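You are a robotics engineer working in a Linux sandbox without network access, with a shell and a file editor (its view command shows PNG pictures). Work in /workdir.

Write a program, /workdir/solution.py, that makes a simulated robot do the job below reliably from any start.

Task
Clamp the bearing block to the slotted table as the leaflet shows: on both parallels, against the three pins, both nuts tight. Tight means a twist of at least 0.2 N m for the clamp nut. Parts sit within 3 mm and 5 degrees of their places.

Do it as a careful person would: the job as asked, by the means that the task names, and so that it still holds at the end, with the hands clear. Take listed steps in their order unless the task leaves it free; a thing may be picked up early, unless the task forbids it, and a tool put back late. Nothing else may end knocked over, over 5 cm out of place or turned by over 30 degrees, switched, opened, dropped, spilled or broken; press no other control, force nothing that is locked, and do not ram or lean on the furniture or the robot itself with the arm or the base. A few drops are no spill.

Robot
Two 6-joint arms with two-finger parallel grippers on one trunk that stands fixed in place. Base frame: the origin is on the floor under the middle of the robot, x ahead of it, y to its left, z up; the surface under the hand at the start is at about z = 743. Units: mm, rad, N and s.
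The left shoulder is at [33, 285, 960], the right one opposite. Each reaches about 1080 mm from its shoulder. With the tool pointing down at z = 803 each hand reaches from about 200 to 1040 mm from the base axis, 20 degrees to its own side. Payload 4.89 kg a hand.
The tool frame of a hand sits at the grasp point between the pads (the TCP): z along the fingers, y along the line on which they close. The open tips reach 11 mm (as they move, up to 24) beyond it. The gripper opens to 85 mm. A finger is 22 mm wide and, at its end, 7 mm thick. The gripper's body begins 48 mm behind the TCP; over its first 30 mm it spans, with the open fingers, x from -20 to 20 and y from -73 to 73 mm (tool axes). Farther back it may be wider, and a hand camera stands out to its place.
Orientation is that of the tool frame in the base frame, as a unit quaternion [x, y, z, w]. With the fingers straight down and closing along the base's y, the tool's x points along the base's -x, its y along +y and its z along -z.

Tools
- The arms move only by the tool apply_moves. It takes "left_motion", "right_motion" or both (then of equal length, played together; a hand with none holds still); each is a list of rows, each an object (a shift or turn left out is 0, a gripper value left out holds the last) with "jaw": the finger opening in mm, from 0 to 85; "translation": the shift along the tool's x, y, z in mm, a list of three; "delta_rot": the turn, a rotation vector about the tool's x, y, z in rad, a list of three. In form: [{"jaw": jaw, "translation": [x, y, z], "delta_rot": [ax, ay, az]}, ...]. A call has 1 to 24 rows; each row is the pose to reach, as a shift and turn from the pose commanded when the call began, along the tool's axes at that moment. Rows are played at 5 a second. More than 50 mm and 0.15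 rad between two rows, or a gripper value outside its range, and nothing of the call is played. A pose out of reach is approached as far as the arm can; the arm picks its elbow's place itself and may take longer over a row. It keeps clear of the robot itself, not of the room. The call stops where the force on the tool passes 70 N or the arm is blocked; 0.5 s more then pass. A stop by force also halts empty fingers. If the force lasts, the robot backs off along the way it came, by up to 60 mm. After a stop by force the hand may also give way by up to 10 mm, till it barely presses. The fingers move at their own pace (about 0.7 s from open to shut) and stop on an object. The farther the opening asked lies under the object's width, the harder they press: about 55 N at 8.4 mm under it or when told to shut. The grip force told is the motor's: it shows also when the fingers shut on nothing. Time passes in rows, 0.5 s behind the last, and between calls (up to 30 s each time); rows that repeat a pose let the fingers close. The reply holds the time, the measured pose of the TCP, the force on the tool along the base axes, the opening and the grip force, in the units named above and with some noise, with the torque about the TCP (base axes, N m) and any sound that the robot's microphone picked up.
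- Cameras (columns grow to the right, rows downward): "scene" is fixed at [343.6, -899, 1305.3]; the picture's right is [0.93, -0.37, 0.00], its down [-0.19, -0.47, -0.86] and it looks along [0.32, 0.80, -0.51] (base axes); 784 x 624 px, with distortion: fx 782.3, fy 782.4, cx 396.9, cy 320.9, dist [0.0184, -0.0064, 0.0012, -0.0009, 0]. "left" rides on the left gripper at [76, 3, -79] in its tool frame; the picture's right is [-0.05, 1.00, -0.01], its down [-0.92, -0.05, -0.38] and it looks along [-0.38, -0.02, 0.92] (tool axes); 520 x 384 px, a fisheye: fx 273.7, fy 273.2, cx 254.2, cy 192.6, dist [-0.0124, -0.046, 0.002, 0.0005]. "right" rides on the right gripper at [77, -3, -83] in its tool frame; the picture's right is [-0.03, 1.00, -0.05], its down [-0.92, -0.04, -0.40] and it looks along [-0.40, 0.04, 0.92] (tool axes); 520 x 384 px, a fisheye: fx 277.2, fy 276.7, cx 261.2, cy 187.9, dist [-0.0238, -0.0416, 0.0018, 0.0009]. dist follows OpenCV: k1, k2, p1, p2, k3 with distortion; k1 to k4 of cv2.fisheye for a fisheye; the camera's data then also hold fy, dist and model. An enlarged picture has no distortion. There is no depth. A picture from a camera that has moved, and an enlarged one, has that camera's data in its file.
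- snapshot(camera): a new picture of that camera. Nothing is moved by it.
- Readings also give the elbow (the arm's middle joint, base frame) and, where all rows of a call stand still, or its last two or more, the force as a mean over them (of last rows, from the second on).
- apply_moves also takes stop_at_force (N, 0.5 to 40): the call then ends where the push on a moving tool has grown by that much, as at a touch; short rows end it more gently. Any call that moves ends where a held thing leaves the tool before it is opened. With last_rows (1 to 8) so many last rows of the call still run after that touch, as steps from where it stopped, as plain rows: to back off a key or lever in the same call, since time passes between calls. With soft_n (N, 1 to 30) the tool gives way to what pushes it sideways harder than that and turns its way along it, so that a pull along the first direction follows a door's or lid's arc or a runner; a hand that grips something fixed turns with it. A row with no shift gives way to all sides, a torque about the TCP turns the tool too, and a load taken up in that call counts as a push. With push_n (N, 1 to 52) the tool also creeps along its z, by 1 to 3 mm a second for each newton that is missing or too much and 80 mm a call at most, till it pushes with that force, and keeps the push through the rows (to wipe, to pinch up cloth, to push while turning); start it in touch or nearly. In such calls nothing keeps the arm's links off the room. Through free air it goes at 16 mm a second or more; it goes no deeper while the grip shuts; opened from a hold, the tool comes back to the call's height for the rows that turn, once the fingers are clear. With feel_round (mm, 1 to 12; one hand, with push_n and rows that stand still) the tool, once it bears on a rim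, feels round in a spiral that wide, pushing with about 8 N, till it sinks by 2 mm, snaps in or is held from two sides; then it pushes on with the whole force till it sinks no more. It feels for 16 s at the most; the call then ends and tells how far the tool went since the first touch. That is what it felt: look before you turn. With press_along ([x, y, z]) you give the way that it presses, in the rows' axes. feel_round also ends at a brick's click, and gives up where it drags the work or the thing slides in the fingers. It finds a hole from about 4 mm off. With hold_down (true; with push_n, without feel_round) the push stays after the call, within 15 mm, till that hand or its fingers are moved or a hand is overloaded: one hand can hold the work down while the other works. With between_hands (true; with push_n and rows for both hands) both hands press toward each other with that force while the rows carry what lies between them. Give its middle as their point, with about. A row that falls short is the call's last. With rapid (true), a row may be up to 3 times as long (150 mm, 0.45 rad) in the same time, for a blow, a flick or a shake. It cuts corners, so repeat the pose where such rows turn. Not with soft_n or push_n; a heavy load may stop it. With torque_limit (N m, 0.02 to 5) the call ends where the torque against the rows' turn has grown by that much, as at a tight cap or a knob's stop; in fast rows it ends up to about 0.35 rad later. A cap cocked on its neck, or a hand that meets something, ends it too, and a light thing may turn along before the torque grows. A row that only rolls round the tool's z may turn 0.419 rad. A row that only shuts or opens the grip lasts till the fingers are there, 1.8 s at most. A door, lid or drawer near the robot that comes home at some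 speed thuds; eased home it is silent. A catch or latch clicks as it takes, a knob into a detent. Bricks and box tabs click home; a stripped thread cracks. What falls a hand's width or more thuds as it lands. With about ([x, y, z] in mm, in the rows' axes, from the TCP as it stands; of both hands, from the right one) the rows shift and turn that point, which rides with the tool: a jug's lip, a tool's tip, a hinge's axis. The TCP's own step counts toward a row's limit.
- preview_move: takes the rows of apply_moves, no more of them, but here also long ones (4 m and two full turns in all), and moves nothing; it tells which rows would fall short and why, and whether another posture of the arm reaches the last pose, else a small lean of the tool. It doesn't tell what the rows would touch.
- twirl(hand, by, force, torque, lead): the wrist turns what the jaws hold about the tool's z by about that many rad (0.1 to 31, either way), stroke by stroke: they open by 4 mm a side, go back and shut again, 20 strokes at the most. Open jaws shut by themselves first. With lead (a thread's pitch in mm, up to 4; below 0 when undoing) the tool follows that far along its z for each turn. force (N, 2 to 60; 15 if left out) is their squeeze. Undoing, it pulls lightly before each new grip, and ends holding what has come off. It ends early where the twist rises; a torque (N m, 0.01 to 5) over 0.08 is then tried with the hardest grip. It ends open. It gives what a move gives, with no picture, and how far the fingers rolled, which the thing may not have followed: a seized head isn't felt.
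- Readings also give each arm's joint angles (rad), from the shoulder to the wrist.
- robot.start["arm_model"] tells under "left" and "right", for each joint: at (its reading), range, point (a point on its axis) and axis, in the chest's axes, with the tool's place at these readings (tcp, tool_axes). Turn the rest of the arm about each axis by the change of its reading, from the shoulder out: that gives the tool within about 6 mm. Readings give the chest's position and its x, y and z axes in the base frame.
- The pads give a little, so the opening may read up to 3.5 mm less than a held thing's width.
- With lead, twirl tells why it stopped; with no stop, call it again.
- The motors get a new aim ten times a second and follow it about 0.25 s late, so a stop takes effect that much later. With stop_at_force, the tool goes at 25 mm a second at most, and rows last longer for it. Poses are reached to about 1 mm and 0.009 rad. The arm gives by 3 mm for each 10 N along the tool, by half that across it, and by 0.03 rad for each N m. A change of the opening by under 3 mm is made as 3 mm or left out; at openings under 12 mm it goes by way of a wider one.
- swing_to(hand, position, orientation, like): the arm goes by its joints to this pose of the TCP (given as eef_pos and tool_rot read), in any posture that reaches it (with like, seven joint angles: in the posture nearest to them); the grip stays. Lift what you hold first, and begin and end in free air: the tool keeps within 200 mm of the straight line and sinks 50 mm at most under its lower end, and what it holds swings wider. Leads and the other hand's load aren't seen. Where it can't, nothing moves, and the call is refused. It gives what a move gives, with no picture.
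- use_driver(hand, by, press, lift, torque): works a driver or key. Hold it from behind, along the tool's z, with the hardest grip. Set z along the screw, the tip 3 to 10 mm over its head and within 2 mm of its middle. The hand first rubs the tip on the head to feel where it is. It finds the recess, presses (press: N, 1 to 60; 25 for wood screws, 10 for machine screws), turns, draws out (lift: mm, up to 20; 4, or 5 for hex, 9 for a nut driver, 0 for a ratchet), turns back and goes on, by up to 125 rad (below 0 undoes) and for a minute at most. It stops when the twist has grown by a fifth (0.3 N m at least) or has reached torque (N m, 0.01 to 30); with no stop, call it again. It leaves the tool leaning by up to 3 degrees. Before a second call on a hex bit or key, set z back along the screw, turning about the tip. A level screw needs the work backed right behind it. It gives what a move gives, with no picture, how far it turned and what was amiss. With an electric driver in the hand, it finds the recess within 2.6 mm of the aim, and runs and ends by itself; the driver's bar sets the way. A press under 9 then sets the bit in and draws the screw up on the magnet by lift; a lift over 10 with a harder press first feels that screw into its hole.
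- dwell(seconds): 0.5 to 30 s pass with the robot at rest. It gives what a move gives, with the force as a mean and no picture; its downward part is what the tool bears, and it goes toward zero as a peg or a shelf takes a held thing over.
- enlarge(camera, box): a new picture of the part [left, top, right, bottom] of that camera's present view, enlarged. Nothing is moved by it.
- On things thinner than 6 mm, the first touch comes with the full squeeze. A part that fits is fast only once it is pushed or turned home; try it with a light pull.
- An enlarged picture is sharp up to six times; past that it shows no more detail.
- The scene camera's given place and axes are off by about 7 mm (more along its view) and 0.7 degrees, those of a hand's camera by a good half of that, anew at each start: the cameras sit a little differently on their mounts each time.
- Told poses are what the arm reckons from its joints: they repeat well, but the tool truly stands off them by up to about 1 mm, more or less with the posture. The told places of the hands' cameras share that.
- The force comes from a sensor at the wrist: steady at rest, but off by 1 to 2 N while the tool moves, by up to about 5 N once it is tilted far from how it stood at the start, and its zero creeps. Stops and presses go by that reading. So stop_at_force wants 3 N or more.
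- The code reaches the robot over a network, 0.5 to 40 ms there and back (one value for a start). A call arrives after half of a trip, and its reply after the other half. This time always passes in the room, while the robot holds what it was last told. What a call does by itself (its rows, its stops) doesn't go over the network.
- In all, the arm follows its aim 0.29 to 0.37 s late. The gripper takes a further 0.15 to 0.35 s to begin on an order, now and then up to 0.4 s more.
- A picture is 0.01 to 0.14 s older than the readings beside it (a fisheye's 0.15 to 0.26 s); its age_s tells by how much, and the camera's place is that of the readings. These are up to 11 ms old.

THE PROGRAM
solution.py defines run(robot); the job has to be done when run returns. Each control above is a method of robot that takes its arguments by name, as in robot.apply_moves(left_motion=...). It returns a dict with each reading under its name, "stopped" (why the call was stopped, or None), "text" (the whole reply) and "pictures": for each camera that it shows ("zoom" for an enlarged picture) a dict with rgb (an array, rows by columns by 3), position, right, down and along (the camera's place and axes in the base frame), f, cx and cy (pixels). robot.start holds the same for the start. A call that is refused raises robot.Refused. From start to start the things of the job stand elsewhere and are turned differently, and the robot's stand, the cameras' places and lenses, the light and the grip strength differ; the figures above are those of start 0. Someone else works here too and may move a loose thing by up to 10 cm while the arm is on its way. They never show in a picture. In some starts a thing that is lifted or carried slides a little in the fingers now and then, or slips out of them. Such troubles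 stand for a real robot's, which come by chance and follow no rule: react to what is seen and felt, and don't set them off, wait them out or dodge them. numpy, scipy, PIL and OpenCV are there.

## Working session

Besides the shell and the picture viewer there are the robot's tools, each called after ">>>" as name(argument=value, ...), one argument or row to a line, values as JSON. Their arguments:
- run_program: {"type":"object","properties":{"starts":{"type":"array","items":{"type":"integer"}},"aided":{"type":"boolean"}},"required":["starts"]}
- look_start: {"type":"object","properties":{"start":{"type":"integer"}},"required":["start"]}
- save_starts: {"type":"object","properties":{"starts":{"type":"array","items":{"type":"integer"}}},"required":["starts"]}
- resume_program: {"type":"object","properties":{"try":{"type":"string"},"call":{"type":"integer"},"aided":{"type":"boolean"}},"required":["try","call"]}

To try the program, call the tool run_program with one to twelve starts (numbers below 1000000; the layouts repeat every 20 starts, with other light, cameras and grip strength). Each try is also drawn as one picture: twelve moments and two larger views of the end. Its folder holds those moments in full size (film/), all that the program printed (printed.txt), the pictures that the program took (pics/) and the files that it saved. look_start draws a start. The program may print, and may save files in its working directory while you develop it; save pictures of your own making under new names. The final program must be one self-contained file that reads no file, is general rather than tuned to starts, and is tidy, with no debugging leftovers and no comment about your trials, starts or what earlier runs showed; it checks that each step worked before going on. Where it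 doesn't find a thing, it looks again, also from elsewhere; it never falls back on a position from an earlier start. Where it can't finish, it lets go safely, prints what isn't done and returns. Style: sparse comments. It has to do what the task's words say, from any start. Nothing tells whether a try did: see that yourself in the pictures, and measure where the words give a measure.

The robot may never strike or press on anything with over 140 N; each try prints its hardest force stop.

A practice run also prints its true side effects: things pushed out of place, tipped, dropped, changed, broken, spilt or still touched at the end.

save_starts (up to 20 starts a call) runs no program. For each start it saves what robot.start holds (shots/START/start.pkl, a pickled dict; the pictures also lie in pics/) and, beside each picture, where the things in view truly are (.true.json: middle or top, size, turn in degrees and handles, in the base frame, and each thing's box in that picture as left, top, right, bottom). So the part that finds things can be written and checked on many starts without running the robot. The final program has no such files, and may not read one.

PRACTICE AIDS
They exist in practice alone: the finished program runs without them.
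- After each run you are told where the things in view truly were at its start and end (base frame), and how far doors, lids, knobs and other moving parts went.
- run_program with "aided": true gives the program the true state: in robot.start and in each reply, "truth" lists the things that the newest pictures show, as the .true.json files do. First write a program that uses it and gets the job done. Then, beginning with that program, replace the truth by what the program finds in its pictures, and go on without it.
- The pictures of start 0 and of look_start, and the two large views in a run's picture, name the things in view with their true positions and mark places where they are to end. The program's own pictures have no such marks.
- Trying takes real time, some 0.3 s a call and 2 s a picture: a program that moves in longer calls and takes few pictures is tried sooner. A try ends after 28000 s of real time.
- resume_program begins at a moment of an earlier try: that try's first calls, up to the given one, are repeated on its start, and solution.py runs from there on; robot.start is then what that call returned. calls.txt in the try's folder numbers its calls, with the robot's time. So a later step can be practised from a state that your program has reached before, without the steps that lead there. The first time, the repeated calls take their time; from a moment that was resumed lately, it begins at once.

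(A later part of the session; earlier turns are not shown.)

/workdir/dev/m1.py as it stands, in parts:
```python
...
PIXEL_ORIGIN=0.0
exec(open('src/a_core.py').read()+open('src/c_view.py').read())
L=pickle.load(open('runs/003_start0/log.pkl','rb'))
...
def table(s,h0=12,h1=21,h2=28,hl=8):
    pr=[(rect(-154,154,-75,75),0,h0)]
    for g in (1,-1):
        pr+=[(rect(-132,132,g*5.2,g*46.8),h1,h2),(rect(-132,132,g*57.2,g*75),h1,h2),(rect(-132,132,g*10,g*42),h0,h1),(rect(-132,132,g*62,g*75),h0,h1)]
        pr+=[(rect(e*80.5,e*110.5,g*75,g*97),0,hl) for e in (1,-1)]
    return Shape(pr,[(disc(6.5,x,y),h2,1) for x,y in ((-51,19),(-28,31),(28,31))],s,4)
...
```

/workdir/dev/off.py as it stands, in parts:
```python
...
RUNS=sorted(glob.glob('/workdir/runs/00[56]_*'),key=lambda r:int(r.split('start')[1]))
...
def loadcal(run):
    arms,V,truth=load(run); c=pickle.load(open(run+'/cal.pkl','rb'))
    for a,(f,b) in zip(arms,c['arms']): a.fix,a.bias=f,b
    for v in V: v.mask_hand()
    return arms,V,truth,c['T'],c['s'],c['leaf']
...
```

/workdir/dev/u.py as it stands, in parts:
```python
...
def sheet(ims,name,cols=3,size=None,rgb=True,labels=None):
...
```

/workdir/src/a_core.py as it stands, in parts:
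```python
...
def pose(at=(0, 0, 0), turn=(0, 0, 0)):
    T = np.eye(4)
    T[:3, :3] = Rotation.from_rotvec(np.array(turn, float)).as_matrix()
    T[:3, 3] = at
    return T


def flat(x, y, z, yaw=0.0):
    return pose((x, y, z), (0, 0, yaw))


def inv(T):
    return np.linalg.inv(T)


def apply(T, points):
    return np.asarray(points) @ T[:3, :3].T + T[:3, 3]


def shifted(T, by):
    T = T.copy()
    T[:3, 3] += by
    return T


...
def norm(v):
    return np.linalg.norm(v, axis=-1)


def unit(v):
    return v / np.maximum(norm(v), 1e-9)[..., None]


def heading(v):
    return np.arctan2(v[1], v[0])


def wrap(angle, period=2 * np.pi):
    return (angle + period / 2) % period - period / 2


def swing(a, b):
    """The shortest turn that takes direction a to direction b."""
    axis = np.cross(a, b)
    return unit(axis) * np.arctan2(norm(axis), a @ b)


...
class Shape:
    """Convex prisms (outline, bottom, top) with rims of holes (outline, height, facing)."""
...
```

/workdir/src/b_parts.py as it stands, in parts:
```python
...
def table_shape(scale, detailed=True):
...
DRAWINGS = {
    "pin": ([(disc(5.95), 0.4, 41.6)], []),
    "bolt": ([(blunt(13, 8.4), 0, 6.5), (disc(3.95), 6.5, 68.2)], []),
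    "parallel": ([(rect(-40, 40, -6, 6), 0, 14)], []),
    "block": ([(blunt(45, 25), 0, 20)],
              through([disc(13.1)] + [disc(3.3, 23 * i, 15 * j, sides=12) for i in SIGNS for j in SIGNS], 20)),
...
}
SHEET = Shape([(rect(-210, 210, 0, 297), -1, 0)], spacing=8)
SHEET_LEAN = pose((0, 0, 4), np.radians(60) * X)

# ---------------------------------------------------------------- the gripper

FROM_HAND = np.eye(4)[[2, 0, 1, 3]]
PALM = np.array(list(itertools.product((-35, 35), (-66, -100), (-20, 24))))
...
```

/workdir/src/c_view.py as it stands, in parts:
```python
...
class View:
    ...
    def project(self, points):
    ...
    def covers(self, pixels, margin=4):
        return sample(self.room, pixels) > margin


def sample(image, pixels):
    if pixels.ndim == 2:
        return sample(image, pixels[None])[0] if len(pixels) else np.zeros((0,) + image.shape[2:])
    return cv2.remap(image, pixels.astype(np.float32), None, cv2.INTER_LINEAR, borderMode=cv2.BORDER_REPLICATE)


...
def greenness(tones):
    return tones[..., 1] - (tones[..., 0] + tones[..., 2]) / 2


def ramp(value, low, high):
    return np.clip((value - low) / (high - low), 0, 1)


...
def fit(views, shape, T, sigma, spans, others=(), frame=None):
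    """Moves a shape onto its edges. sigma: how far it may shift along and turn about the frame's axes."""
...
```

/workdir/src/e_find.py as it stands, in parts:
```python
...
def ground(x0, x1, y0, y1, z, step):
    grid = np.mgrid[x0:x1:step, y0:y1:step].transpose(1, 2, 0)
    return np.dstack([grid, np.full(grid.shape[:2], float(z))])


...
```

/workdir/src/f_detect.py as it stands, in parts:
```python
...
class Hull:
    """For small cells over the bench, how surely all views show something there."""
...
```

View /workdir/start0/pics/000_scene.png

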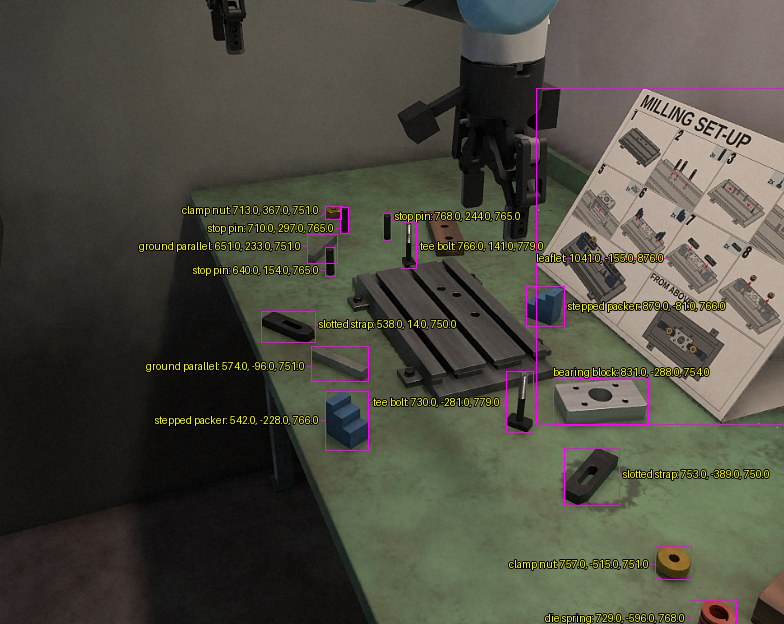

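```bash
cd /workdir && cat > dev/t3.py <<'EOF'
exec(open('dev/off.py').read())
run=[r for r in RUNS if r.endswith('start2')][0]
arms,V,truth,T,s,Lf=loadcal(run)
print(len(V),[v.tag for v in V])
for t in truth: print(t)
sheet([(255*(v.rgb/255.)**.8).astype(np.uint8) for v in V[2:]][:24],'a',6,(312,230))
EOF
python3 -m dev.t3
```

```text
28 ['first', 'first', 'cal', 'cal', 'cal', 'cal', 'cal', 'cal', 'survey', 'survey', 'survey', 'survey', 'survey', 'survey', 'survey', 'cal', 'cal', 'cal', 'cal', 'cal', 'cal', 'survey', 'survey', 'survey', 'survey', 'survey', 'survey', 'survey']
{'name': 'bearing block', 'centre': [928.0, -78.0, 753.0], 'size': [94.0, 52.0, 21.0], 'yaw': 48.0, 'tilt': 0, 'foot_top_z': [742.0, 763.0]}
{'name': 'stop pin', 'centre': [713.0, 559.0, 773.0], 'size': [12.0, 12.0, 44.0], 'yaw': -82.0, 'tilt': 0, 'foot_top_z': [751.0, 795.0]}
{'name': 'stop pin', 'centre': [799.0, 444.0, 764.0], 'size': [12.0, 12.0, 44.0], 'yaw': 77.0, 'tilt': 0, 'foot_top_z': [742.0, 786.0]}
{'name': 'stop pin', 'centre': [886.0, 234.0, 764.0], 'size': [12.0, 12.0, 44.0], 'yaw': 14.0, 'tilt': 0, 'foot_top_z': [742.0, 786.0]}
{'name': 'tee bolt', 'centre': [656.0, 498.0, 778.0], 'size': [27.0, 18.0, 72.0], 'yaw': -67.0, 'tilt': 0, 'foot_top_z': [742.0, 815.0]}
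{'name': 'ground parallel', 'centre': [531.0, 235.0, 750.0], 'size': [84.0, 13.0, 15.0], 'yaw': 54.0, 'tilt': 0, 'foot_top_z': [742.0, 757.0]}
{'name': 'stepped packer', 'centre': [692.0, 395.0, 765.0], 'size': [40.0, 27.0, 46.0], 'yaw': 180.0, 'tilt': 0, 'foot_top_z': [742.0, 788.0]}
{'name': 'slotted strap', 'centre': [602.0, 399.0, 749.0], 'size': [80.0, 25.0, 13.0], 'yaw': 139.0, 'tilt': 0, 'foot_top_z': [742.0, 755.0]}
{'name': 'tee bolt', 'centre': [873.0, 114.0, 778.0], 'size': [27.0, 18.0, 72.0], 'yaw': -112.0, 'tilt': 0, 'foot_top_z': [742.0, 815.0]}
{'name': 'ground parallel', 'centre': [565.0, 120.0, 750.0], 'size': [84.0, 13.0, 15.0], 'yaw': -123.0, 'tilt': 0, 'foot_top_z': [742.0, 757.0]}
{'name': 'stepped packer', 'centre': [881.0, 31.0, 765.0], 'size': [40.0, 27.0, 46.0], 'yaw': -171.0, 'tilt': 0, 'foot_top_z': [742.0, 788.0]}
{'name': 'slotted strap', 'centre': [615.0, 30.0, 749.0], 'size': [80.0, 25.0, 13.0], 'yaw': -1.0, 'tilt': 0, 'foot_top_z': [742.0, 755.0]}
{'name': 'clamp nut', 'centre': [586.0, 589.0, 750.0], 'size': [29.0, 29.0, 15.0], 'yaw': 27.0, 'tilt': 0, 'foot_top_z': [742.0, 757.0]}
{'name': 'clamp nut', 'centre': [805.0, -152.0, 750.0], 'size': [29.0, 29.0, 15.0], 'yaw': 4.0, 'tilt': 0, 'foot_top_z': [742.0, 757.0]}
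{'name': 'die spring', 'centre': [829.0, -303.0, 767.0], 'size': [25.0, 25.0, 49.0], 'yaw': -77.0, 'tilt': 0, 'foot_top_z': [742.0, 792.0]}
{'name': 'stripper nut', 'centre': [736.0, -365.0, 749.0], 'size': [23.0, 23.0, 13.0], 'yaw': 103.0, 'tilt': 0, 'foot_top_z': [742.0, 756.0]}
{'name': 'dowel block', 'centre': [719.0, 512.0, 754.0], 'size': [136.0, 46.0, 23.0], 'yaw': -82.0, 'tilt': 0, 'foot_top_z': [742.0, 765.0]}
{'name': 'leaflet', 'centre': [1015.0, 345.0, 875.0], 'size': [420.0, 193.0, 265.0], 'yaw': -81.0, 'tilt': 0, 'foot_top_z': [742.0, 1008.0]}
{'name': 'guide pillar', 'centre': [931.0, -344.0, 796.0], 'size': [14.0, 14.0, 91.0], 'yaw': -77.0, 'tilt': 0, 'foot_top_z': [750.0, 841.0]}
```

View /workdir/v/a.png

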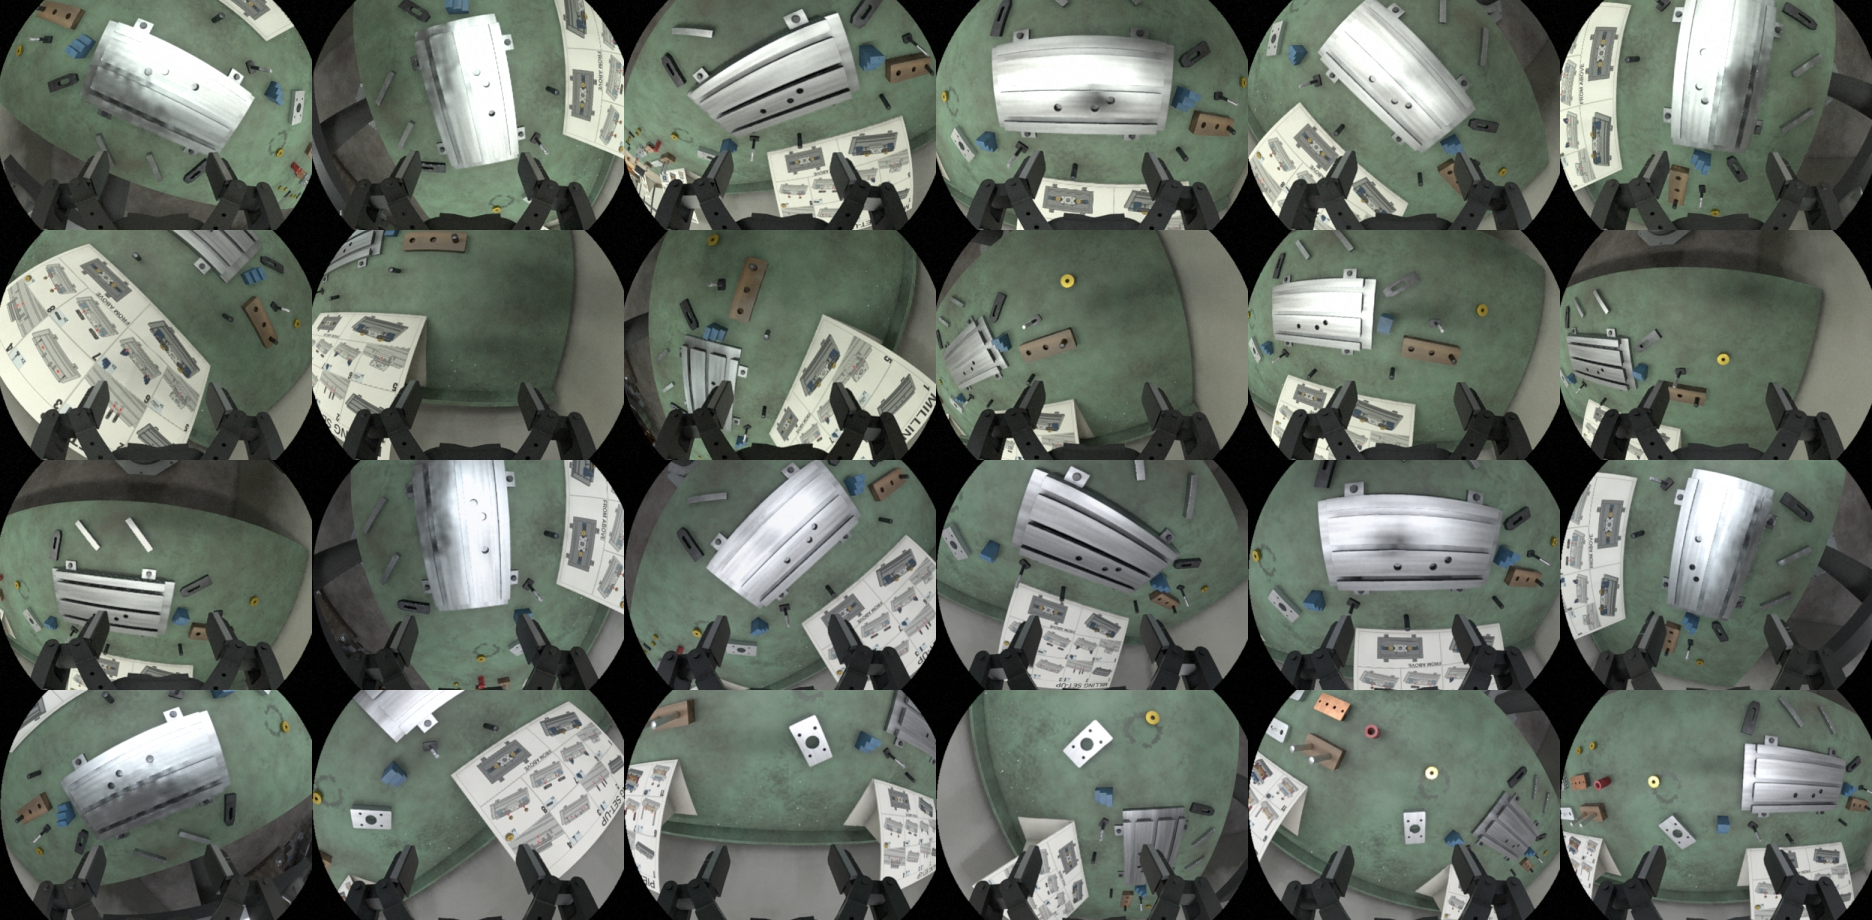

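```bash
cd /workdir && cat > dev/t3.py <<'EOF'
exec(open('dev/off.py').read())
ims=[]
for run in RUNS:
    if not run.endswith(('t2','t7','t18','t14')): continue
    arms,V,truth,T,s,Lf=loadcal(run)
    h=Hull(V[2:],apply(T,ground(-540,540,-260,360,0,2)),apply(T,ground(-500,500,-200,200,0,20)).reshape(-1,3),np.array([4,10,18,28,38,58])*s)
    ims+=[(255*h.solid[[0,2,4]].transpose(2,1,0)[::-1]).astype(np.uint8)]
sheet(ims,'a',2,(900,517))
EOF
python3 -m dev.t3
```

```text
(no output)
```

View /workdir/v/a.png

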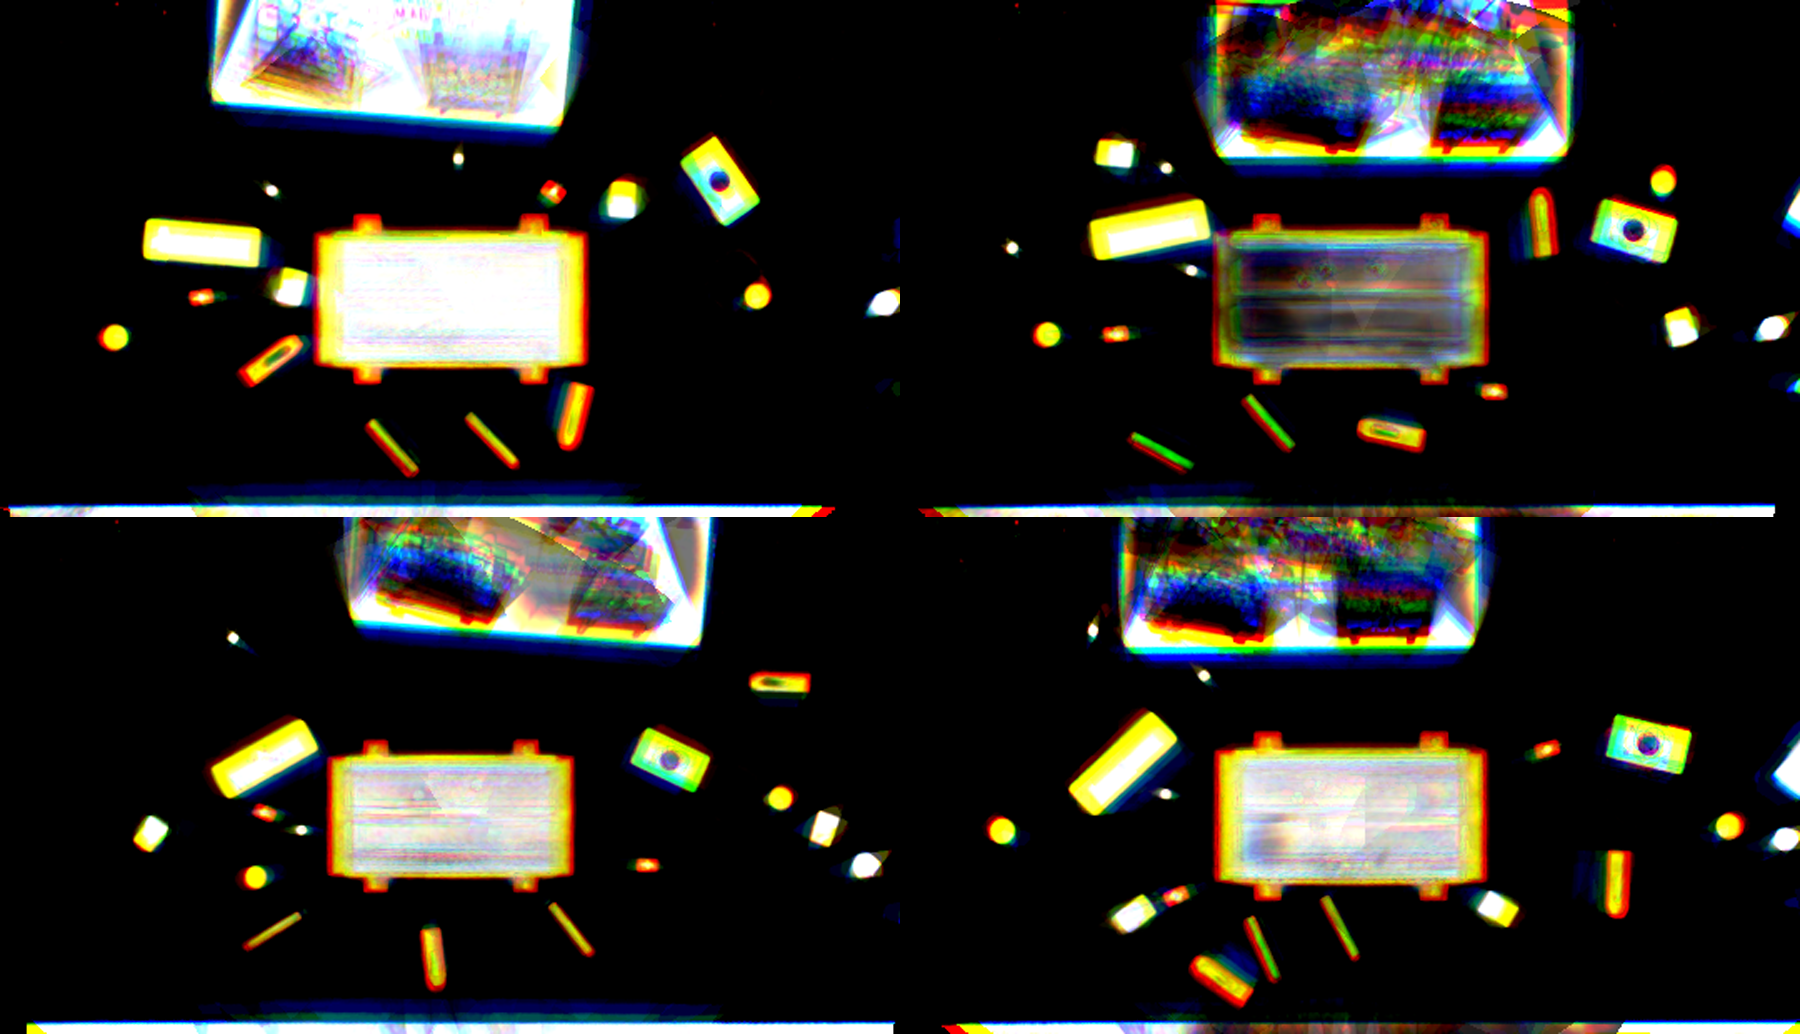

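```bash
cd /workdir && python3 - <<'EOF'
import re
p='src/b_parts.py'; s=open(p).read()
s=s.replace('''SHEET = Shape(''','''ROUND = ("pin", "nut", "small nut")
# The half turns that leave a part as it was, and the faces it can lie on, as directions that then point down.
SAME = {"pin": [X], "bolt": [Z], "parallel": [X, Y, Z], "block": [X, Y, Z], "strap": [X], "dowel block": [Z]}
OTHER_FACES = {"pin": [X], "bolt": [(0, 1, 0.072), (1, 0, 0.147)], "parallel": [Y], "block": [Y], "strap": [Y],
               "packer": [Y, -Y, -X, (0.66, 0, 0.75)], "nut": [Z, X]}
SHEET = Shape(''',1)
s=s.replace('''

# ---------------------------------------------------------------- the gripper''','''STAND = Shape([(np.array([[0, 0], [195, 0], [195, 262], [148, 262]], float), -211, 211)], spacing=10)


def resting(shape, face):
    """The pose in which a shape lies on that face, its middle over the origin."""
    face = unit(np.array(face, float))
    T = pose(turn=np.pi * X if face[2] > 0.999 else swing(face, -Z))
    corners = apply(T, np.vstack(shape.corners))
    return shifted(T, -np.r_[(corners.min(0) + corners.max(0))[:2] / 2, corners[:, 2].min()])


class Thing:
    def __init__(self, kind, shape, T):
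        self.kind, self.shape, self.T, self.placed = kind, shape, T, False

    @property
    def middle(self):
        return apply(self.T, self.shape.middle)

    @property
    def points(self):
        return apply(self.T, self.shape.points)

    def distance(self, points):
        return self.shape.distance(apply(inv(self.T), points))

    def hides(self, eye, points):
        hidden = norm(np.cross(unit(points - eye), self.middle - eye)) < self.shape.radius
        if hidden.any():
            hidden[hidden] = self.shape.hides(apply(inv(self.T), eye), apply(inv(self.T), points[hidden]))
        return hidden


# ---------------------------------------------------------------- the gripper''',1)
open(p,'w').write(s)
EOF
sed -n 44,52p src/b_parts.py
cat > src/f_detect.py <<'EOF'


# ---------------------------------------------------------------- finding the parts

CELL = 2


def oddness(view, bench_points):
    """For each pixel, from 0 to 1, how little it looks like the green bench around it."""
    tones = view.tones
    colour = np.dstack([tones.mean(2), greenness(tones), tones[..., 2] - tones[..., 0]])
    pixels = view.project(bench_points)
    pixels = pixels[view.covers(pixels)]
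    bench = np.zeros(view.room.shape, np.uint8)
    bench[tuple(np.int32(pixels).T[::-1])] = 1
    bench = (cv2.dilate(bench, np.ones((15, 15))) > 0) & (view.room > 4) if len(pixels) > 20 else view.room > 4
    around = np.median(colour[bench], axis=0)
    for limits, blur in (((0.6, 0.08, 0.15), 20), ((0.2, 0.05, 0.1), 12)):
        like = np.float32((abs(colour - around) < limits).all(2) & bench)[..., None]
        sums = cv2.blur(cv2.blur(np.dstack([like * colour, like]), (2 * blur,) * 2), (2 * blur,) * 2)
        around = (sums[..., :3] + 0.02 * around) / (sums[..., 3:] + 0.02)
    light, green, blue = np.moveaxis(colour - around, 2, 0)
    return ramp(np.sqrt((light / 0.3) ** 2 + (np.minimum(green, 0) / 0.1) ** 2 + (blue / 0.22) ** 2), 0.45, 1.1)


def solidity(views, grid):
    """For a grid of points, how surely all views show something there, and how many views show the place."""
    total, least, count = np.zeros((3,) + grid.shape[:2], np.float32)
    least += 1
    for view in views:
        near = norm((grid - view.eye)[..., :2]) < 1.25 * (view.eye - grid)[..., 2]
        for box in ndimage.find_objects(near.astype(int)):
            pixels = view.project(grid[box])
            covered, odd = view.covers(pixels, 6) & near[box], sample(view.odd, pixels)
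            total[box] += covered * odd
            count[box] += covered
            least[box] = np.minimum(least[box], np.where(covered, odd, 1))
    return np.float32((count >= 2) * (0.7 * ramp(total / np.maximum(count, 1), 0.4, 1) + 0.3 * least)), count


def shadow(shape, T, corner, size):
    """The cells that a shape covers from above, in a grid of that size that begins at that corner."""
    mask = np.zeros(size, np.uint8)
    for corners in shape.corners:
        cells = (apply(T, corners)[:, :2] - corner) / CELL
        cv2.fillConvexPoly(mask, cv2.convexHull(np.int32(16 * cells[:, ::-1])), 1, shift=4)
    return mask > 0


def grown(mask, by):
    return cv2.distanceTransform(np.uint8(~mask), cv2.DIST_L2, 3) * CELL <= by


def best_overlap(patch, shape, rest, yaws):
    """Where a shape's shadow covers the patch best: the merit, the cell and the yaw."""
    half = int(shape.radius / CELL) + 5
    places = []
    for yaw in yaws:
        inside = shadow(shape, flat(0, 0, 0, yaw) @ rest, -half * CELL, (2 * half + 1,) * 2)
        outside = grown(inside, 7) & ~inside
        merit = cv2.filter2D(patch, -1, np.float32(inside / inside.sum() - outside / outside.sum()),
                             borderType=cv2.BORDER_CONSTANT)
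        places.append((merit.max(), np.unravel_index(merit.argmax(), merit.shape), yaw))
    return max(places)


def nearest_views(views, point, count=6):
    seeing = [view for view in views if view.covers(view.project(point[None]), 12)[0]]
    return sorted(seeing, key=lambda view: norm(view.eye - point))[:count]


class Bench:
    """What stands where. Grids are laid out in the table's frame."""

    def __init__(self, table, scale, leaflet):
        self.scale = scale
        self.shapes = {kind: Shape(*drawing, scale) for kind, drawing in DRAWINGS.items()}
        self.table = Thing("table", table_shape(scale), table)
        foot = flat(*leaflet[:2, 3], table[2, 3], heading(leaflet[:3, 0]))
        self.leaflet = Thing("leaflet", STAND, foot @ FROM_HAND)
        self.things, self.clutter = [], np.zeros((0, 3))
        self.cells = ground(-560, 560, -270, 370, 0, CELL)
        self.bare = np.zeros(self.cells.shape[:2], bool)

    @property
    def height(self):
        return self.table.T[2, 3]

    def others(self, *left_out):
        return [thing for thing in [self.table, self.leaflet] + self.things if thing not in left_out]

    def covered(self, things, margin):
        mask = np.zeros_like(self.bare)
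        for thing in things:
            mask |= shadow(thing.shape, inv(self.table.T) @ thing.T, self.cells[0, 0, :2], mask.shape)
        return grown(mask, margin)

    def detect(self, views, middle=None, radius=np.inf):
        """Finds anew what lies on the bench within a circle."""
        middle = self.table.middle if middle is None else middle
        self.things = [t for t in self.things if t.placed or norm((t.middle - middle)[:2]) > radius]
        self.clutter = self.clutter[norm((self.clutter - middle)[:, :2]) > radius]
        grid = apply(self.table.T, self.cells)
        open_bench = ~self.covered([self.table, self.leaflet], 30) & (abs(self.cells[..., 1] - 50) < 280)
        for view in views:
            view.odd = oddness(view, grid[::4, ::4][open_bench[::4, ::4]])
        (low, count), (high, _) = (solidity(views, grid + z * Z) for z in (4, 11))
        solid, away = np.maximum(low, high), norm((grid - middle)[..., :2])
        self.bare = np.where((count >= 2) & (away < radius), solid < 0.3, self.bare)
        solid *= ~self.covered(self.others(), 4)
        todo = (solid > 0.3) & (away < radius + 70)
        while todo.any():
            labels = ndimage.label(todo, np.ones((3, 3)))[0]
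            blob = labels == np.bincount(labels[todo]).argmax()
            if blob.sum() < 10:
                break
            small = np.ptp(np.argwhere(blob), axis=0).max() * CELL < 260
            thing = self.identify(views, solid, blob) if small else None
            if thing:
                self.things += [thing] + self.pins_in(views, thing)
                solid *= ~self.covered([thing], 4)
                todo &= ~self.covered([thing], 6)
                self.bare |= self.covered([thing], 10)
            else:
                todo &= ~blob
                if small and (blob & (away < radius)).any():
                    columns = grid[blob & (away < radius)][::2, None] + np.arange(6, 125, 8)[:, None] * Z
                    firm = np.minimum.accumulate(solidity(views, columns)[0], axis=1) > 0.6
                    self.clutter = np.vstack([self.clutter, columns[firm]])

    def identify(self, views, solid, blob):
        """The part that explains a blob best, or None."""
        box = ndimage.find_objects(grown(blob, 14).astype(int))[0]
        filled = ndimage.binary_fill_holes(blob[box])
        patch = np.maximum(solid[box] * grown(blob, 4)[box], (filled & ~blob[box]) * solid[blob].mean())
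        patch = np.float32(ramp(patch, 0, np.percentile(solid[blob], 70)))
        guesses = []
        for kind, shape in self.shapes.items():
            for face in [-Z] + OTHER_FACES.get(kind, []):
                rest, upright = resting(shape, face), face[2] == -1
                area = shadow(shape, rest, -90, (90, 90)).sum()
                if 0.08 < area / filled.sum() < 2.2:
                    yaws = [0] if kind in ROUND and abs(face[2]) == 1 else np.radians(np.arange(0, 360, 9))
                    merit, cell, yaw = best_overlap(patch, shape, rest, yaws)
                    spot = self.table.T @ flat(*self.cells[box][cell], yaw)
                    guesses.append((merit, kind, spot, rest, upright, len(yaws) > 1))
        guesses.sort(key=lambda guess: -guess[0])
        found = []
        for merit, kind, spot, rest, upright, directed in guesses:
            if merit < max(0.4, guesses[0][0] - 0.25):
                break
            shape, near = self.shapes[kind], nearest_views(views, spot[:3, 3])
            turns = [0] if not directed or kind in ("pin", "parallel", "block", "dowel block") else [0, np.pi]
            if kind == "packer" or kind == "bolt" and upright:
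                turns = np.radians([0, 90, 180, 270] if kind == "packer" else [0, 60, 120])
            for turn in turns:
                T, score = fit(near, shape, spot @ flat(0, 0, 0, turn) @ rest, (4, 4, 0.5, 0, 0, 0.2 * directed),
                               (4, 3, 2, 1.5), self.others())
                found.append((score + 0.3 * merit - 0.08 * (not upright), score, Thing(kind, shape, T), merit))
        found.sort(key=lambda f: -f[0])
        self.debug = getattr(self, "debug", []) + [(blob.sum(), self.cells[blob].mean(0), found)]
        return found[0][2] if found and found[0][1] > 0.5 else None

    def pins_in(self, views, holder):
        pins = []
        for rim in holder.shape.rims if holder.kind == "dowel block" else []:
            T = holder.T @ flat(*rim.mean(0)[:2], 8 * self.scale)
            T, score = fit(nearest_views(views, T[:3, 3]), self.shapes["pin"], T, (1.5, 1.5, 1, 0, 0, 0), (3, 2, 1.5),
                           [holder])
            self.debug.append(("pin in", score))
            if score > 0.5:
                pins.append(Thing("pin", self.shapes["pin"], T))
        return pins
EOF
cat > dev/t4.py <<'EOF'
exec(open('dev/off.py').read())
NAMES={'stop pin':'pin','tee bolt':'bolt','ground parallel':'parallel','bearing block':'block','stepped packer':'packer','slotted strap':'strap','clamp nut':'nut','dowel block':'dowel block','stripper nut':'small nut'}
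sel=sys.argv[1:]
for run in RUNS:
    if sel and run.split('start')[1] not in sel: continue
    arms,V,truth,T,s,Lf=loadcal(run)
    t0=time.time(); B=Bench(T,s,Lf); B.detect(V[2:]); print(run[-7:],'%.1fs'%(time.time()-t0),'clutter',len(B.clutter))
    used=set(); worst=0; wy=0
    for t in truth:
        k=NAMES.get(t['name'])
        if not k: continue
        c=[x for x in B.things if norm(x.middle-t['centre'])<8]
        if not c:
            if k!='small nut': print('  MISSING',k,apply(inv(T),t['centre']))
            continue
        x=c[0]; used.add(id(x)); per=2*np.pi if k in('strap','packer') else np.pi
        dy=0 if k in ROUND else np.degrees(wrap(heading(x.T[:3,0])-np.radians(t['yaw'])-np.pi,per))
        worst=max(worst,norm((x.middle-t['centre'])[:2])); 
        if x.kind!=k or x.T[2,2]<.99 or abs(dy)>4: print('  WRONG',k,x.kind,round(x.T[2,2],2),round(dy))
    for x in B.things:
        if id(x) not in used: print('  EXTRA',x.kind,apply(inv(T),x.middle),round(x.T[2,2],2))
    print('  worst %.1f'%worst,'pin-in',[round(d[1],2) for d in B.debug if d[0]=='pin in'])
    out=[]
    for d in B.debug:
        if d[0]=='pin in': continue
        n,c,f=d
        if not f: out.append('[%d none]'%n); continue
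        alt=[g for g in f if g[2].kind!=f[0][2].kind or abs(g[2].T[2,2]-f[0][2].T[2,2])>.1]
        out.append('%s %.2f/%.2f'%(f[0][2].kind[:4],f[0][1],f[0][3])+('(%s %.2f)'%(alt[0][2].kind[:4],f[0][0]-alt[0][0]) if alt and f[0][0]-alt[0][0]<.2 else ''))
    print('  ',' '.join(out))
EOF
python3 -m dev.t4 2>&1 | sed 's/np.float64//g'
```

```text
}
ROUND = ("pin", "nut", "small nut")
# The half turns that leave a part as it was, and the faces it can lie on, as directions that then point down.
SAME = {"pin": [X], "bolt": [Z], "parallel": [X, Y, Z], "block": [X, Y, Z], "strap": [X], "dowel block": [Z]}
OTHER_FACES = {"pin": [X], "bolt": [(0, 1, 0.072), (1, 0, 0.147)], "parallel": [Y], "block": [Y], "strap": [Y],
               "packer": [Y, -Y, -X, (0.66, 0, 0.75)], "nut": [Z, X]}
SHEET = Shape([(rect(-210, 210, 0, 297), -1, 0)], spacing=8)
SHEET_LEAN = pose((0, 0, 4), np.radians(60) * X)
STAND = Shape([(np.array([[0, 0], [195, 0], [195, 262], [148, 262]], float), -211, 211)], spacing=10)
_start0 25.6s clutter 3398
  worst 1.9 pin-in [(0.25), (0.14), (0.13)]
   dowe 0.96/0.68 bloc 0.91/0.59 stra 0.92/0.65 pack 0.42/0.55(pack 0.05) stra 0.90/0.65 pack 0.82/0.57 pack 0.88/0.60 para 0.90/0.64(para 0.16) para 0.82/0.62(para 0.17) nut 0.88/0.72 nut 0.78/0.73 nut 0.40/0.70(smal 0.15) bolt 0.84/0.80 bolt 0.82/0.82 [94 none] [88 none] [87 none] smal 0.64/0.57 pin 0.92/0.75 pin 0.92/0.76 pin 0.90/0.75 [36 none] [36 none] pin 0.10/0.51 [24 none] pin 0.17/0.50 pin 0.19/0.45 pin 0.10/0.43 [16 none] [15 none] [13 none] [12 none] [11 none]
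_start1 19.7s clutter 67
  EXTRA small nut [553.09  11.45   7.  ] 1.0
  worst 1.1 pin-in [(0.18), (0.26), (0.1)]
   dowe 0.96/0.70 bloc 0.91/0.56 stra 0.84/0.68 stra 0.94/0.71 pack 0.81/0.58 pack 0.77/0.65 para 0.88/0.67(para 0.19) para 0.83/0.72 nut 0.80/0.68 nut 0.78/0.71 bolt 0.79/0.75 bolt 0.65/0.76 smal 0.56/0.73(pin 0.13) [84 none] smal 0.62/0.56 pin 0.17/0.70 pin 0.91/0.73 [61 none] [60 none] [56 none] pin 0.89/0.78 pin 0.90/0.74 [41 none] pin 0.11/0.70 [26 none] [25 none] [20 none] [17 none] [12 none] [10 none]
_start2 24.7s clutter 386
  EXTRA small nut [518.31  -5.28   6.76] 1.0
  worst 0.9 pin-in [(0.14), (0.13), (0.92)]
   dowe 0.94/0.67 bloc 0.92/0.65 stra 0.91/0.71 stra 0.90/0.75 pack 0.76/0.54 pack 0.81/0.62 para 0.87/0.60(para 0.18) para 0.81/0.74 smal 0.52/0.50(nut 0.03) nut 0.81/0.74 nut 0.77/0.69 bolt 0.75/0.77 [150 none] bolt 0.65/0.79 bolt 0.11/0.54(nut 0.02) nut 0.29/0.43(pin 0.04) pin 0.15/0.57(bolt 0.05) [83 none] [72 none] [61 none] pin 0.88/0.75 pin 0.21/0.73 pin 0.91/0.75 pin 0.11/0.50 [13 none] [12 none] [10 none] [10 none]
_start3 21.5s clutter 394
  EXTRA small nut [485.05 -24.89   6.12] 1.0
  worst 1.6 pin-in [(0.13), (0.13), (0.13)]
   dowe 0.94/0.64 bloc 0.81/0.68 stra 0.87/0.71 stra 0.92/0.75 pack 0.77/0.61 pack 0.85/0.70 para 0.85/0.69 para 0.80/0.73 smal 0.59/0.50(nut 0.01) nut 0.77/0.75 nut 0.78/0.81 pin 0.40/0.63(bolt 0.06) bolt 0.65/0.78 smal 0.34/0.59(nut 0.09) bolt 0.75/0.78 pin 0.88/0.71 pin 0.89/0.72 pin 0.91/0.72 [23 none] pin 0.13/0.41 [20 none] pin 0.24/0.64 [18 none]
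_start4 21.8s clutter 462
  EXTRA small nut [519.25  -5.51   6.22] 1.0
  worst 1.4 pin-in [(0.13), (0.88), (0.1)]
   dowe 0.90/0.68 bloc 0.93/0.70 stra 0.89/0.68 stra 0.87/0.75 pack 0.81/0.59 pack 0.80/0.58 para 0.85/0.70(para 0.17) smal 0.58/0.51(nut 0.08) para 0.85/0.76 nut 0.87/0.78 nut 0.90/0.83 nut 0.25/0.67(bolt 0.02) bolt 0.73/0.81 bolt 0.70/0.81 pin 0.23/0.52(pin 0.03) smal 0.81/0.66 pin 0.28/0.69(bolt 0.15) pin 0.87/0.70 nut 0.19/0.66(bolt 0.01) pin 0.84/0.76 pin 0.06/0.54(smal 0.01) [13 none] [13 none] [12 none] [12 none] [10 none]
_start7 23.4s clutter 1882
  EXTRA small nut [505.36 -34.68   6.91] 1.0
  worst 2.0 pin-in [(0.16), (0.12), (0.12)]
   dowe 0.96/0.67 bloc 0.87/0.65 stra 0.92/0.71 stra 0.88/0.72 pack 0.40/0.68(stra 0.18) pack 0.76/0.71 pack 0.82/0.70 para 0.88/0.64(para 0.19) smal 0.56/0.55(nut 0.16) para 0.80/0.66 nut 0.82/0.73 nut 0.81/0.76 bolt 0.70/0.80 bolt 0.71/0.81 smal 0.62/0.77 [89 none] pin 0.12/0.41 pin 0.85/0.78 pin 0.88/0.74 pin 0.86/0.78 pin 0.23/0.56 pin 0.16/0.43 pin 0.11/0.48 [11 none]
_start8 23.8s clutter 1050
  worst 1.4 pin-in [(0.14), (0.16), (0.22)]
   dowe 0.93/0.65 bloc 0.90/0.61 stra 0.85/0.70 stra 0.85/0.77 pack 0.76/0.58 pack 0.71/0.63(pack 0.20) para 0.87/0.69(para 0.17) para 0.89/0.76 nut 0.49/0.60 nut 0.79/0.71 nut 0.82/0.80 smal 0.66/0.64(nut 0.03) pin 0.40/0.56(bolt 0.12) bolt 0.63/0.81 bolt 0.77/0.80 pin 0.20/0.44(bolt 0.02) [93 none] [72 none] pin 0.86/0.74 pin 0.82/0.75 pin 0.83/0.74 pin 0.01/0.40 pin 0.12/0.42 [19 none] pin 0.19/0.48 [11 none] [11 none] [11 none] [10 none]
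start11 22.8s clutter 616
  worst 1.4 pin-in [(0.14), (0.18), (0.16)]
   dowe 0.95/0.60 bloc 0.88/0.63 stra 0.90/0.68 stra 0.91/0.78 pack 0.78/0.67 pack 0.81/0.66 para 0.85/0.70(para 0.16) para 0.82/0.73(pin 0.13) nut 0.48/0.67(nut 0.18) nut 0.81/0.69 pin 0.46/0.54(para 0.10) nut 0.88/0.77 bolt 0.68/0.81 bolt 0.76/0.82 pin 0.84/0.79 pin 0.93/0.76 pin 0.88/0.78 [42 none] pin 0.09/0.45 [24 none] [13 none] [11 none]
start12 24.0s clutter 2462
  EXTRA small nut [495.04 -40.02   6.66] 1.0
  worst 1.7 pin-in [(0.16), (0.12), (0.15)]
   dowe 0.92/0.63 bloc 0.80/0.68 stra 0.42/0.51(nut 0.02) stra 0.93/0.71 stra 0.91/0.82 pack 0.83/0.68 pack 0.75/0.61 para 0.86/0.65(para 0.16) para 0.69/0.70(para 0.08) smal 0.56/0.52(nut 0.11) nut 0.81/0.76 nut 0.83/0.77 bolt 0.17/0.64(nut 0.05) bolt 0.66/0.82 bolt 0.74/0.74 pin 0.33/0.56(bolt 0.07) [95 none] [66 none] pin 0.89/0.72 pin 0.83/0.73 pin 0.87/0.76 [41 none] [37 none] pin 0.17/0.66 pin 0.18/0.46 [11 none] [11 none]
start14 21.0s clutter 83
  EXTRA nut [496.98 -58.5    5.94] 1.0
  worst 0.9 pin-in [(0.11), (0.93), (0.13)]
   dowe 0.90/0.62 bloc 0.88/0.61 stra 0.88/0.78 stra 0.88/0.74 pack 0.78/0.70 pack 0.83/0.76 nut 0.58/0.54 para 0.75/0.71(para 0.16) para 0.81/0.68(para 0.17) nut 0.83/0.68 nut 0.78/0.65 pin 0.37/0.53(para 0.04) bolt 0.68/0.78 bolt 0.76/0.79 pin 0.88/0.77 pin 0.89/0.72 nut 0.26/0.54(pin 0.02) pin 0.23/0.73 [16 none] [10 none]
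start17 21.6s clutter 323
  EXTRA small nut [518.89  -4.57   6.27] 1.0
  worst 1.7 pin-in [(0.13), (0.16), (0.22)]
   dowe 0.93/0.71 bloc 0.78/0.70 stra 0.83/0.73 stra 0.81/0.80 pack 0.76/0.61 pack 0.73/0.63 para 0.76/0.70 para 0.83/0.70(para 0.14) smal 0.54/0.49(nut 0.03) nut 0.82/0.78 nut 0.74/0.82 pin 0.27/0.46(pin 0.02) bolt 0.69/0.78 bolt 0.69/0.79 pin 0.29/0.42(pin 0.07) pin 0.16/0.54(bolt 0.02) smal 0.58/0.63(nut 0.19) pin 0.87/0.71 pin 0.83/0.73 pin 0.83/0.74 pin 0.10/0.42 pin 0.07/0.65 [22 none] [17 none] [14 none] [10 none]
start18 24.3s clutter 2800
  EXTRA small nut [520.92 -27.33   6.43] 1.0
  worst 1.3 pin-in [(0.09), (0.11), (0.13)]
   dowe 0.92/0.61 bloc 0.83/0.67 nut 0.31/0.48(smal 0.02) stra 0.94/0.68 stra 0.94/0.74 pack 0.80/0.61 pack 0.78/0.67 para 0.90/0.65 para 0.77/0.73 smal 0.59/0.61(nut 0.19) nut 0.86/0.71 nut 0.84/0.70 bolt 0.73/0.79 bolt 0.76/0.79 [120 none] pin 0.32/0.48(pin 0.07) pin 0.90/0.74 pin 0.22/0.61(bolt 0.10) pin 0.92/0.73 pin 0.90/0.77 [53 none] pin 0.07/0.54 pin 0.07/0.41 pin 0.18/0.47 pin 0.20/0.44 [16 none] [14 none] [13 none] [11 none]
start19 26.0s clutter 24
  EXTRA packer [555.4  125.38  14.34] 0.0
  EXTRA small nut [502.45 -57.6    6.18] 1.0
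  worst 1.2 pin-in [(0.13), (0.11), (0.15)]
   dowe 0.97/0.69 bloc 0.89/0.56 stra 0.91/0.76 stra 0.91/0.79 pack 0.84/0.54 pack 0.85/0.64 pack 0.50/0.69(pin 0.19) para 0.81/0.69(para 0.12) para 0.85/0.56(para 0.15) smal 0.54/0.54(nut 0.11) nut 0.78/0.69 nut 0.84/0.80 bolt 0.76/0.79 bolt 0.73/0.76 smal 0.58/0.68(nut 0.07) pin 0.92/0.71 pin 0.92/0.75 pin 0.95/0.76 bolt 0.08/0.50(pin 0.01) [48 none] pin 0.15/0.53 pin 0.11/0.55 pin 0.16/0.49 [24 none] [23 none] pin 0.15/0.68 pin 0.10/0.49 [12 none] [12 none] [12 none]
start29 24.7s clutter 1923
  EXTRA nut [489.43 -41.68   6.58] 1.0
  worst 1.2 pin-in [(0.12), (0.13), (0.15)]
   dowe 0.90/0.58 bloc 0.86/0.65 pack 0.36/0.56(smal 0.06) stra 0.86/0.78 stra 0.88/0.82 pack 0.70/0.55 pack 0.72/0.59 para 0.87/0.69(para 0.13) para 0.82/0.81 nut 0.55/0.64 nut 0.73/0.66 nut 0.76/0.68 bolt 0.68/0.79 bolt 0.73/0.79 [121 none] [90 none] pin 0.25/0.44(pin 0.05) pin 0.06/0.50(nut 0.04) pin 0.83/0.70 pin 0.84/0.76 pin 0.85/0.76 pin 0.05/0.44 pin 0.17/0.56 pin 0.22/0.76 pin 0.20/0.49 [11 none] [11 none] [10 none] [10 none] [10 none] [10 none]
```

```bash
cd /workdir && cat > dev/t5.py <<'EOF'
exec(open('dev/off.py').read())
import cProfile,pstats
arms,V,truth,T,s,Lf=loadcal(RUNS[2])
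B=Bench(T,s,Lf)
cProfile.run('B.detect(V[2:])','/tmp/p')
pstats.Stats('/tmp/p').sort_stats('cumtime').print_stats(22)
EOF
python3 -m dev.t5 | cut -c1-130 | tail -28
```

```text
   Ordered by: cumulative time
   List reduced from 256 to 22 due to restriction <22>

   ncalls  tottime  percall  cumtime  percall filename:lineno(function)
        1    0.000    0.000   30.969   30.969 {built-in method builtins.exec}
        1    0.001    0.001   30.969   30.969 <string>:1(<module>)
        1    0.028    0.028   30.969   30.969 <string>:743(detect)
       28    0.034    0.001   29.162    1.041 <string>:776(identify)
      351    0.071    0.000   23.756    0.068 <string>:435(fit)
    10497    1.415    0.000   19.830    0.002 <string>:371(__init__)
    89107    0.546    0.000    9.399    0.000 <string>:225(hides)
      284    0.161    0.001    5.025    0.018 <string>:699(best_overlap)
   786547    4.431    0.000    4.431    0.000 {method 'reduce' of 'numpy.ufunc' objects}
     8591    4.285    0.000    4.285    0.000 {filter2D}
    10412    1.455    0.000    4.109    0.000 <string>:336(find_edges)
    16201    2.151    0.000    3.766    0.000 <string>:133(hides)
    76763    1.878    0.000    3.514    0.000 <string>:300(project)
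     1401    0.156    0.000    3.485    0.002 <string>:409(refine)
     6856    0.055    0.000    2.724    0.000 <string>:446(<lambda>)
    41088    0.114    0.000    2.163    0.000 <string>:395(misses)
   213972    0.180    0.000    2.134    0.000 <string>:48(norm)
    10497    0.335    0.000    1.837    0.000 <string>:142(visible_edges)
```

```bash
cd /workdir && python3 - <<'EOF'
p='src/b_parts.py'; s=open(p).read()
s=s.replace('''        hidden = norm(np.cross(unit(points - eye), self.middle - eye)) < self.shape.radius
''','''        toward = self.middle - eye
        hidden = (unit(points - eye) @ toward) ** 2 > toward @ toward - self.shape.radius ** 2
''')
open(p,'w').write(s)
p='src/a_core.py'; s=open(p).read()
s=s.replace('''    return np.linalg.norm(v, axis=-1)
''','''    return np.sqrt(np.einsum("...i,...i", v, v))
''')
open(p,'w').write(s)
p='src/f_detect.py'; s=open(p).read()
a=s.index('        guesses.sort(key'); b=s.index('    def pins_in')
s=s[:a]+'''        found = []
        for merit, kind, spot, rest, upright, directed in sorted(guesses, key=lambda g: -g[0] - 0.3 * g[4]):
            shape, near = self.shapes[kind], nearest_views(views, spot[:3, 3])
            size = np.ptp(apply(rest, shape.points), axis=0)
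            over = apply(spot, [[(0, 0, size[2] + 0.75 * size[:2].min() + 10)]])
            sure = {thing.kind for _, thing in found if thing.score > 0.7}
            if merit < 0.42 or sure and kind not in sure or kind in ROUND and solidity(views, over)[0].max() > 0.9:
                continue
            turns = [0] if not directed or kind in ("pin", "parallel", "block", "dowel block") else [0, 180]
            if kind == "packer" or kind == "bolt" and upright:
                turns = [0, 90, 180, 270] if kind == "packer" else [0, 60, 120]
            for turn in np.radians(turns):
                thing = Thing(kind, shape, spot @ flat(0, 0, 0, turn) @ rest)
                thing.T, thing.score = fit(near, shape, thing.T, (4, 4, 0.5, 0, 0, 0.2 * directed), (4, 3, 2, 1.5),
                                           self.around(thing))
                found.append((thing.score + 0.3 * merit + 0.08 * upright, thing))
        found.sort(key=lambda f: -f[0])
        self.debug = getattr(self, "debug", []) + [(blob.sum(), self.cells[blob].mean(0), found)]
        return found[0][1] if found and found[0][1].score > 0.55 and found[0][1].kind != "small nut" else None

'''+s[b:]
s=s.replace('''    def covered(self''','''    def around(self, thing, within=70):
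        return [other for other in self.others(thing) if other.distance(thing.middle) < thing.shape.radius + within]

    def covered(self''')
s=s.replace('''            T = holder.T @ flat(*rim.mean(0)[:2], 8 * self.scale)
            T, score = fit(nearest_views(views, T[:3, 3]), self.shapes["pin"], T, (1.5, 1.5, 1, 0, 0, 0), (3, 2, 1.5),
                           [holder])
            self.debug.append(("pin in", score))
            if score > 0.5:
                pins.append(Thing("pin", self.shapes["pin"], T))
''','''            pin = Thing("pin", self.shapes["pin"], holder.T @ flat(*rim.mean(0)[:2], 8 * self.scale))
            pin.T, pin.score = fit(nearest_views(views, pin.middle), pin.shape, pin.T, (1.5, 1.5, 1, 0, 0, 0),
                                   (3, 2, 1.5), [holder])
            if pin.score > 0.55:
                pins.append(pin)
''')
s=s.replace('''                if 0.08 < area / filled.sum() < 2.2:
                    yaws = [0] if kind in ROUND and abs(face[2]) == 1 else np.radians(np.arange(0, 360, 9))
''','''                if 0.2 < area / filled.sum() < 2.2:
                    yaws = np.radians(np.arange(0, 180 if upright else 360, 9))
                    yaws = yaws[:1] if kind in ROUND and abs(face[2]) == 1 else yaws
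''')
open(p,'w').write(s)
p='dev/t4.py'; s=open(p).read()
a=s.index("    print('  worst")
s=s[:a]+'''    print('  worst %.1f'%worst,'min score %.2f'%min(x.score for x in B.things),'best rejected',max([(round(float(f[0][1].score),2),f[0][1].kind) for n,c,f in B.debug if f and f[0][1] not in B.things and f[0][1].kind!='small nut']+[(0,'')]))
    pickle.dump(([(x.kind,x.T) for x in B.things],B.clutter,B.bare),open(run+'/det.pkl','wb'))
    im=np.dstack([B.bare*120]*3).astype(np.uint8); c=((apply(inv(T),B.clutter)[:,:2]-B.cells[0,0,:2])/2).round().astype(int)
    im[B.covered(B.others(),0)]=(0,200,0); im[c[:,0],c[:,1]]=(255,0,0); ims.append(im.transpose(1,0,2)[::-1])
sheet(ims,'a',4,(448,256))
'''
s=s.replace("sel=sys","ims=[];sel=sys")
open(p,'w').write(s)
EOF
python3 -m dev.t4 2>&1 | sed 's/np.float64//g'
```

```text
_start0 10.8s clutter 3500
  worst 1.4 min score 0.78 best rejected (0.42, 'packer')
_start1 8.8s clutter 626
  worst 1.1 min score 0.65 best rejected (0.19, 'bolt')
_start2 9.9s clutter 1069
  worst 0.9 min score 0.65 best rejected (0.23, 'packer')
_start3 9.4s clutter 922
  worst 1.6 min score 0.65 best rejected (0.4, 'pin')
_start4 9.4s clutter 1126
  worst 1.4 min score 0.70 best rejected (0.28, 'bolt')
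_start7 10.4s clutter 2669
  worst 2.0 min score 0.70 best rejected (0.4, 'packer')
_start8 10.2s clutter 1254
  worst 1.4 min score 0.63 best rejected (0.25, 'packer')
start11 9.1s clutter 616
  worst 1.4 min score 0.68 best rejected (0.46, 'pin')
start12 11.6s clutter 2991
  worst 1.7 min score 0.66 best rejected (0.42, 'strap')
start14 9.4s clutter 765
  worst 0.9 min score 0.68 best rejected (0.37, 'pin')
start17 9.6s clutter 1032
  worst 1.7 min score 0.69 best rejected (0.24, 'packer')
start18 10.0s clutter 3388
  worst 1.3 min score 0.73 best rejected (0.32, 'pin')
start19 10.8s clutter 2349
  worst 1.2 min score 0.73 best rejected (0.5, 'packer')
start29 10.5s clutter 2578
  worst 1.2 min score 0.68 best rejected (0.36, 'packer')
```

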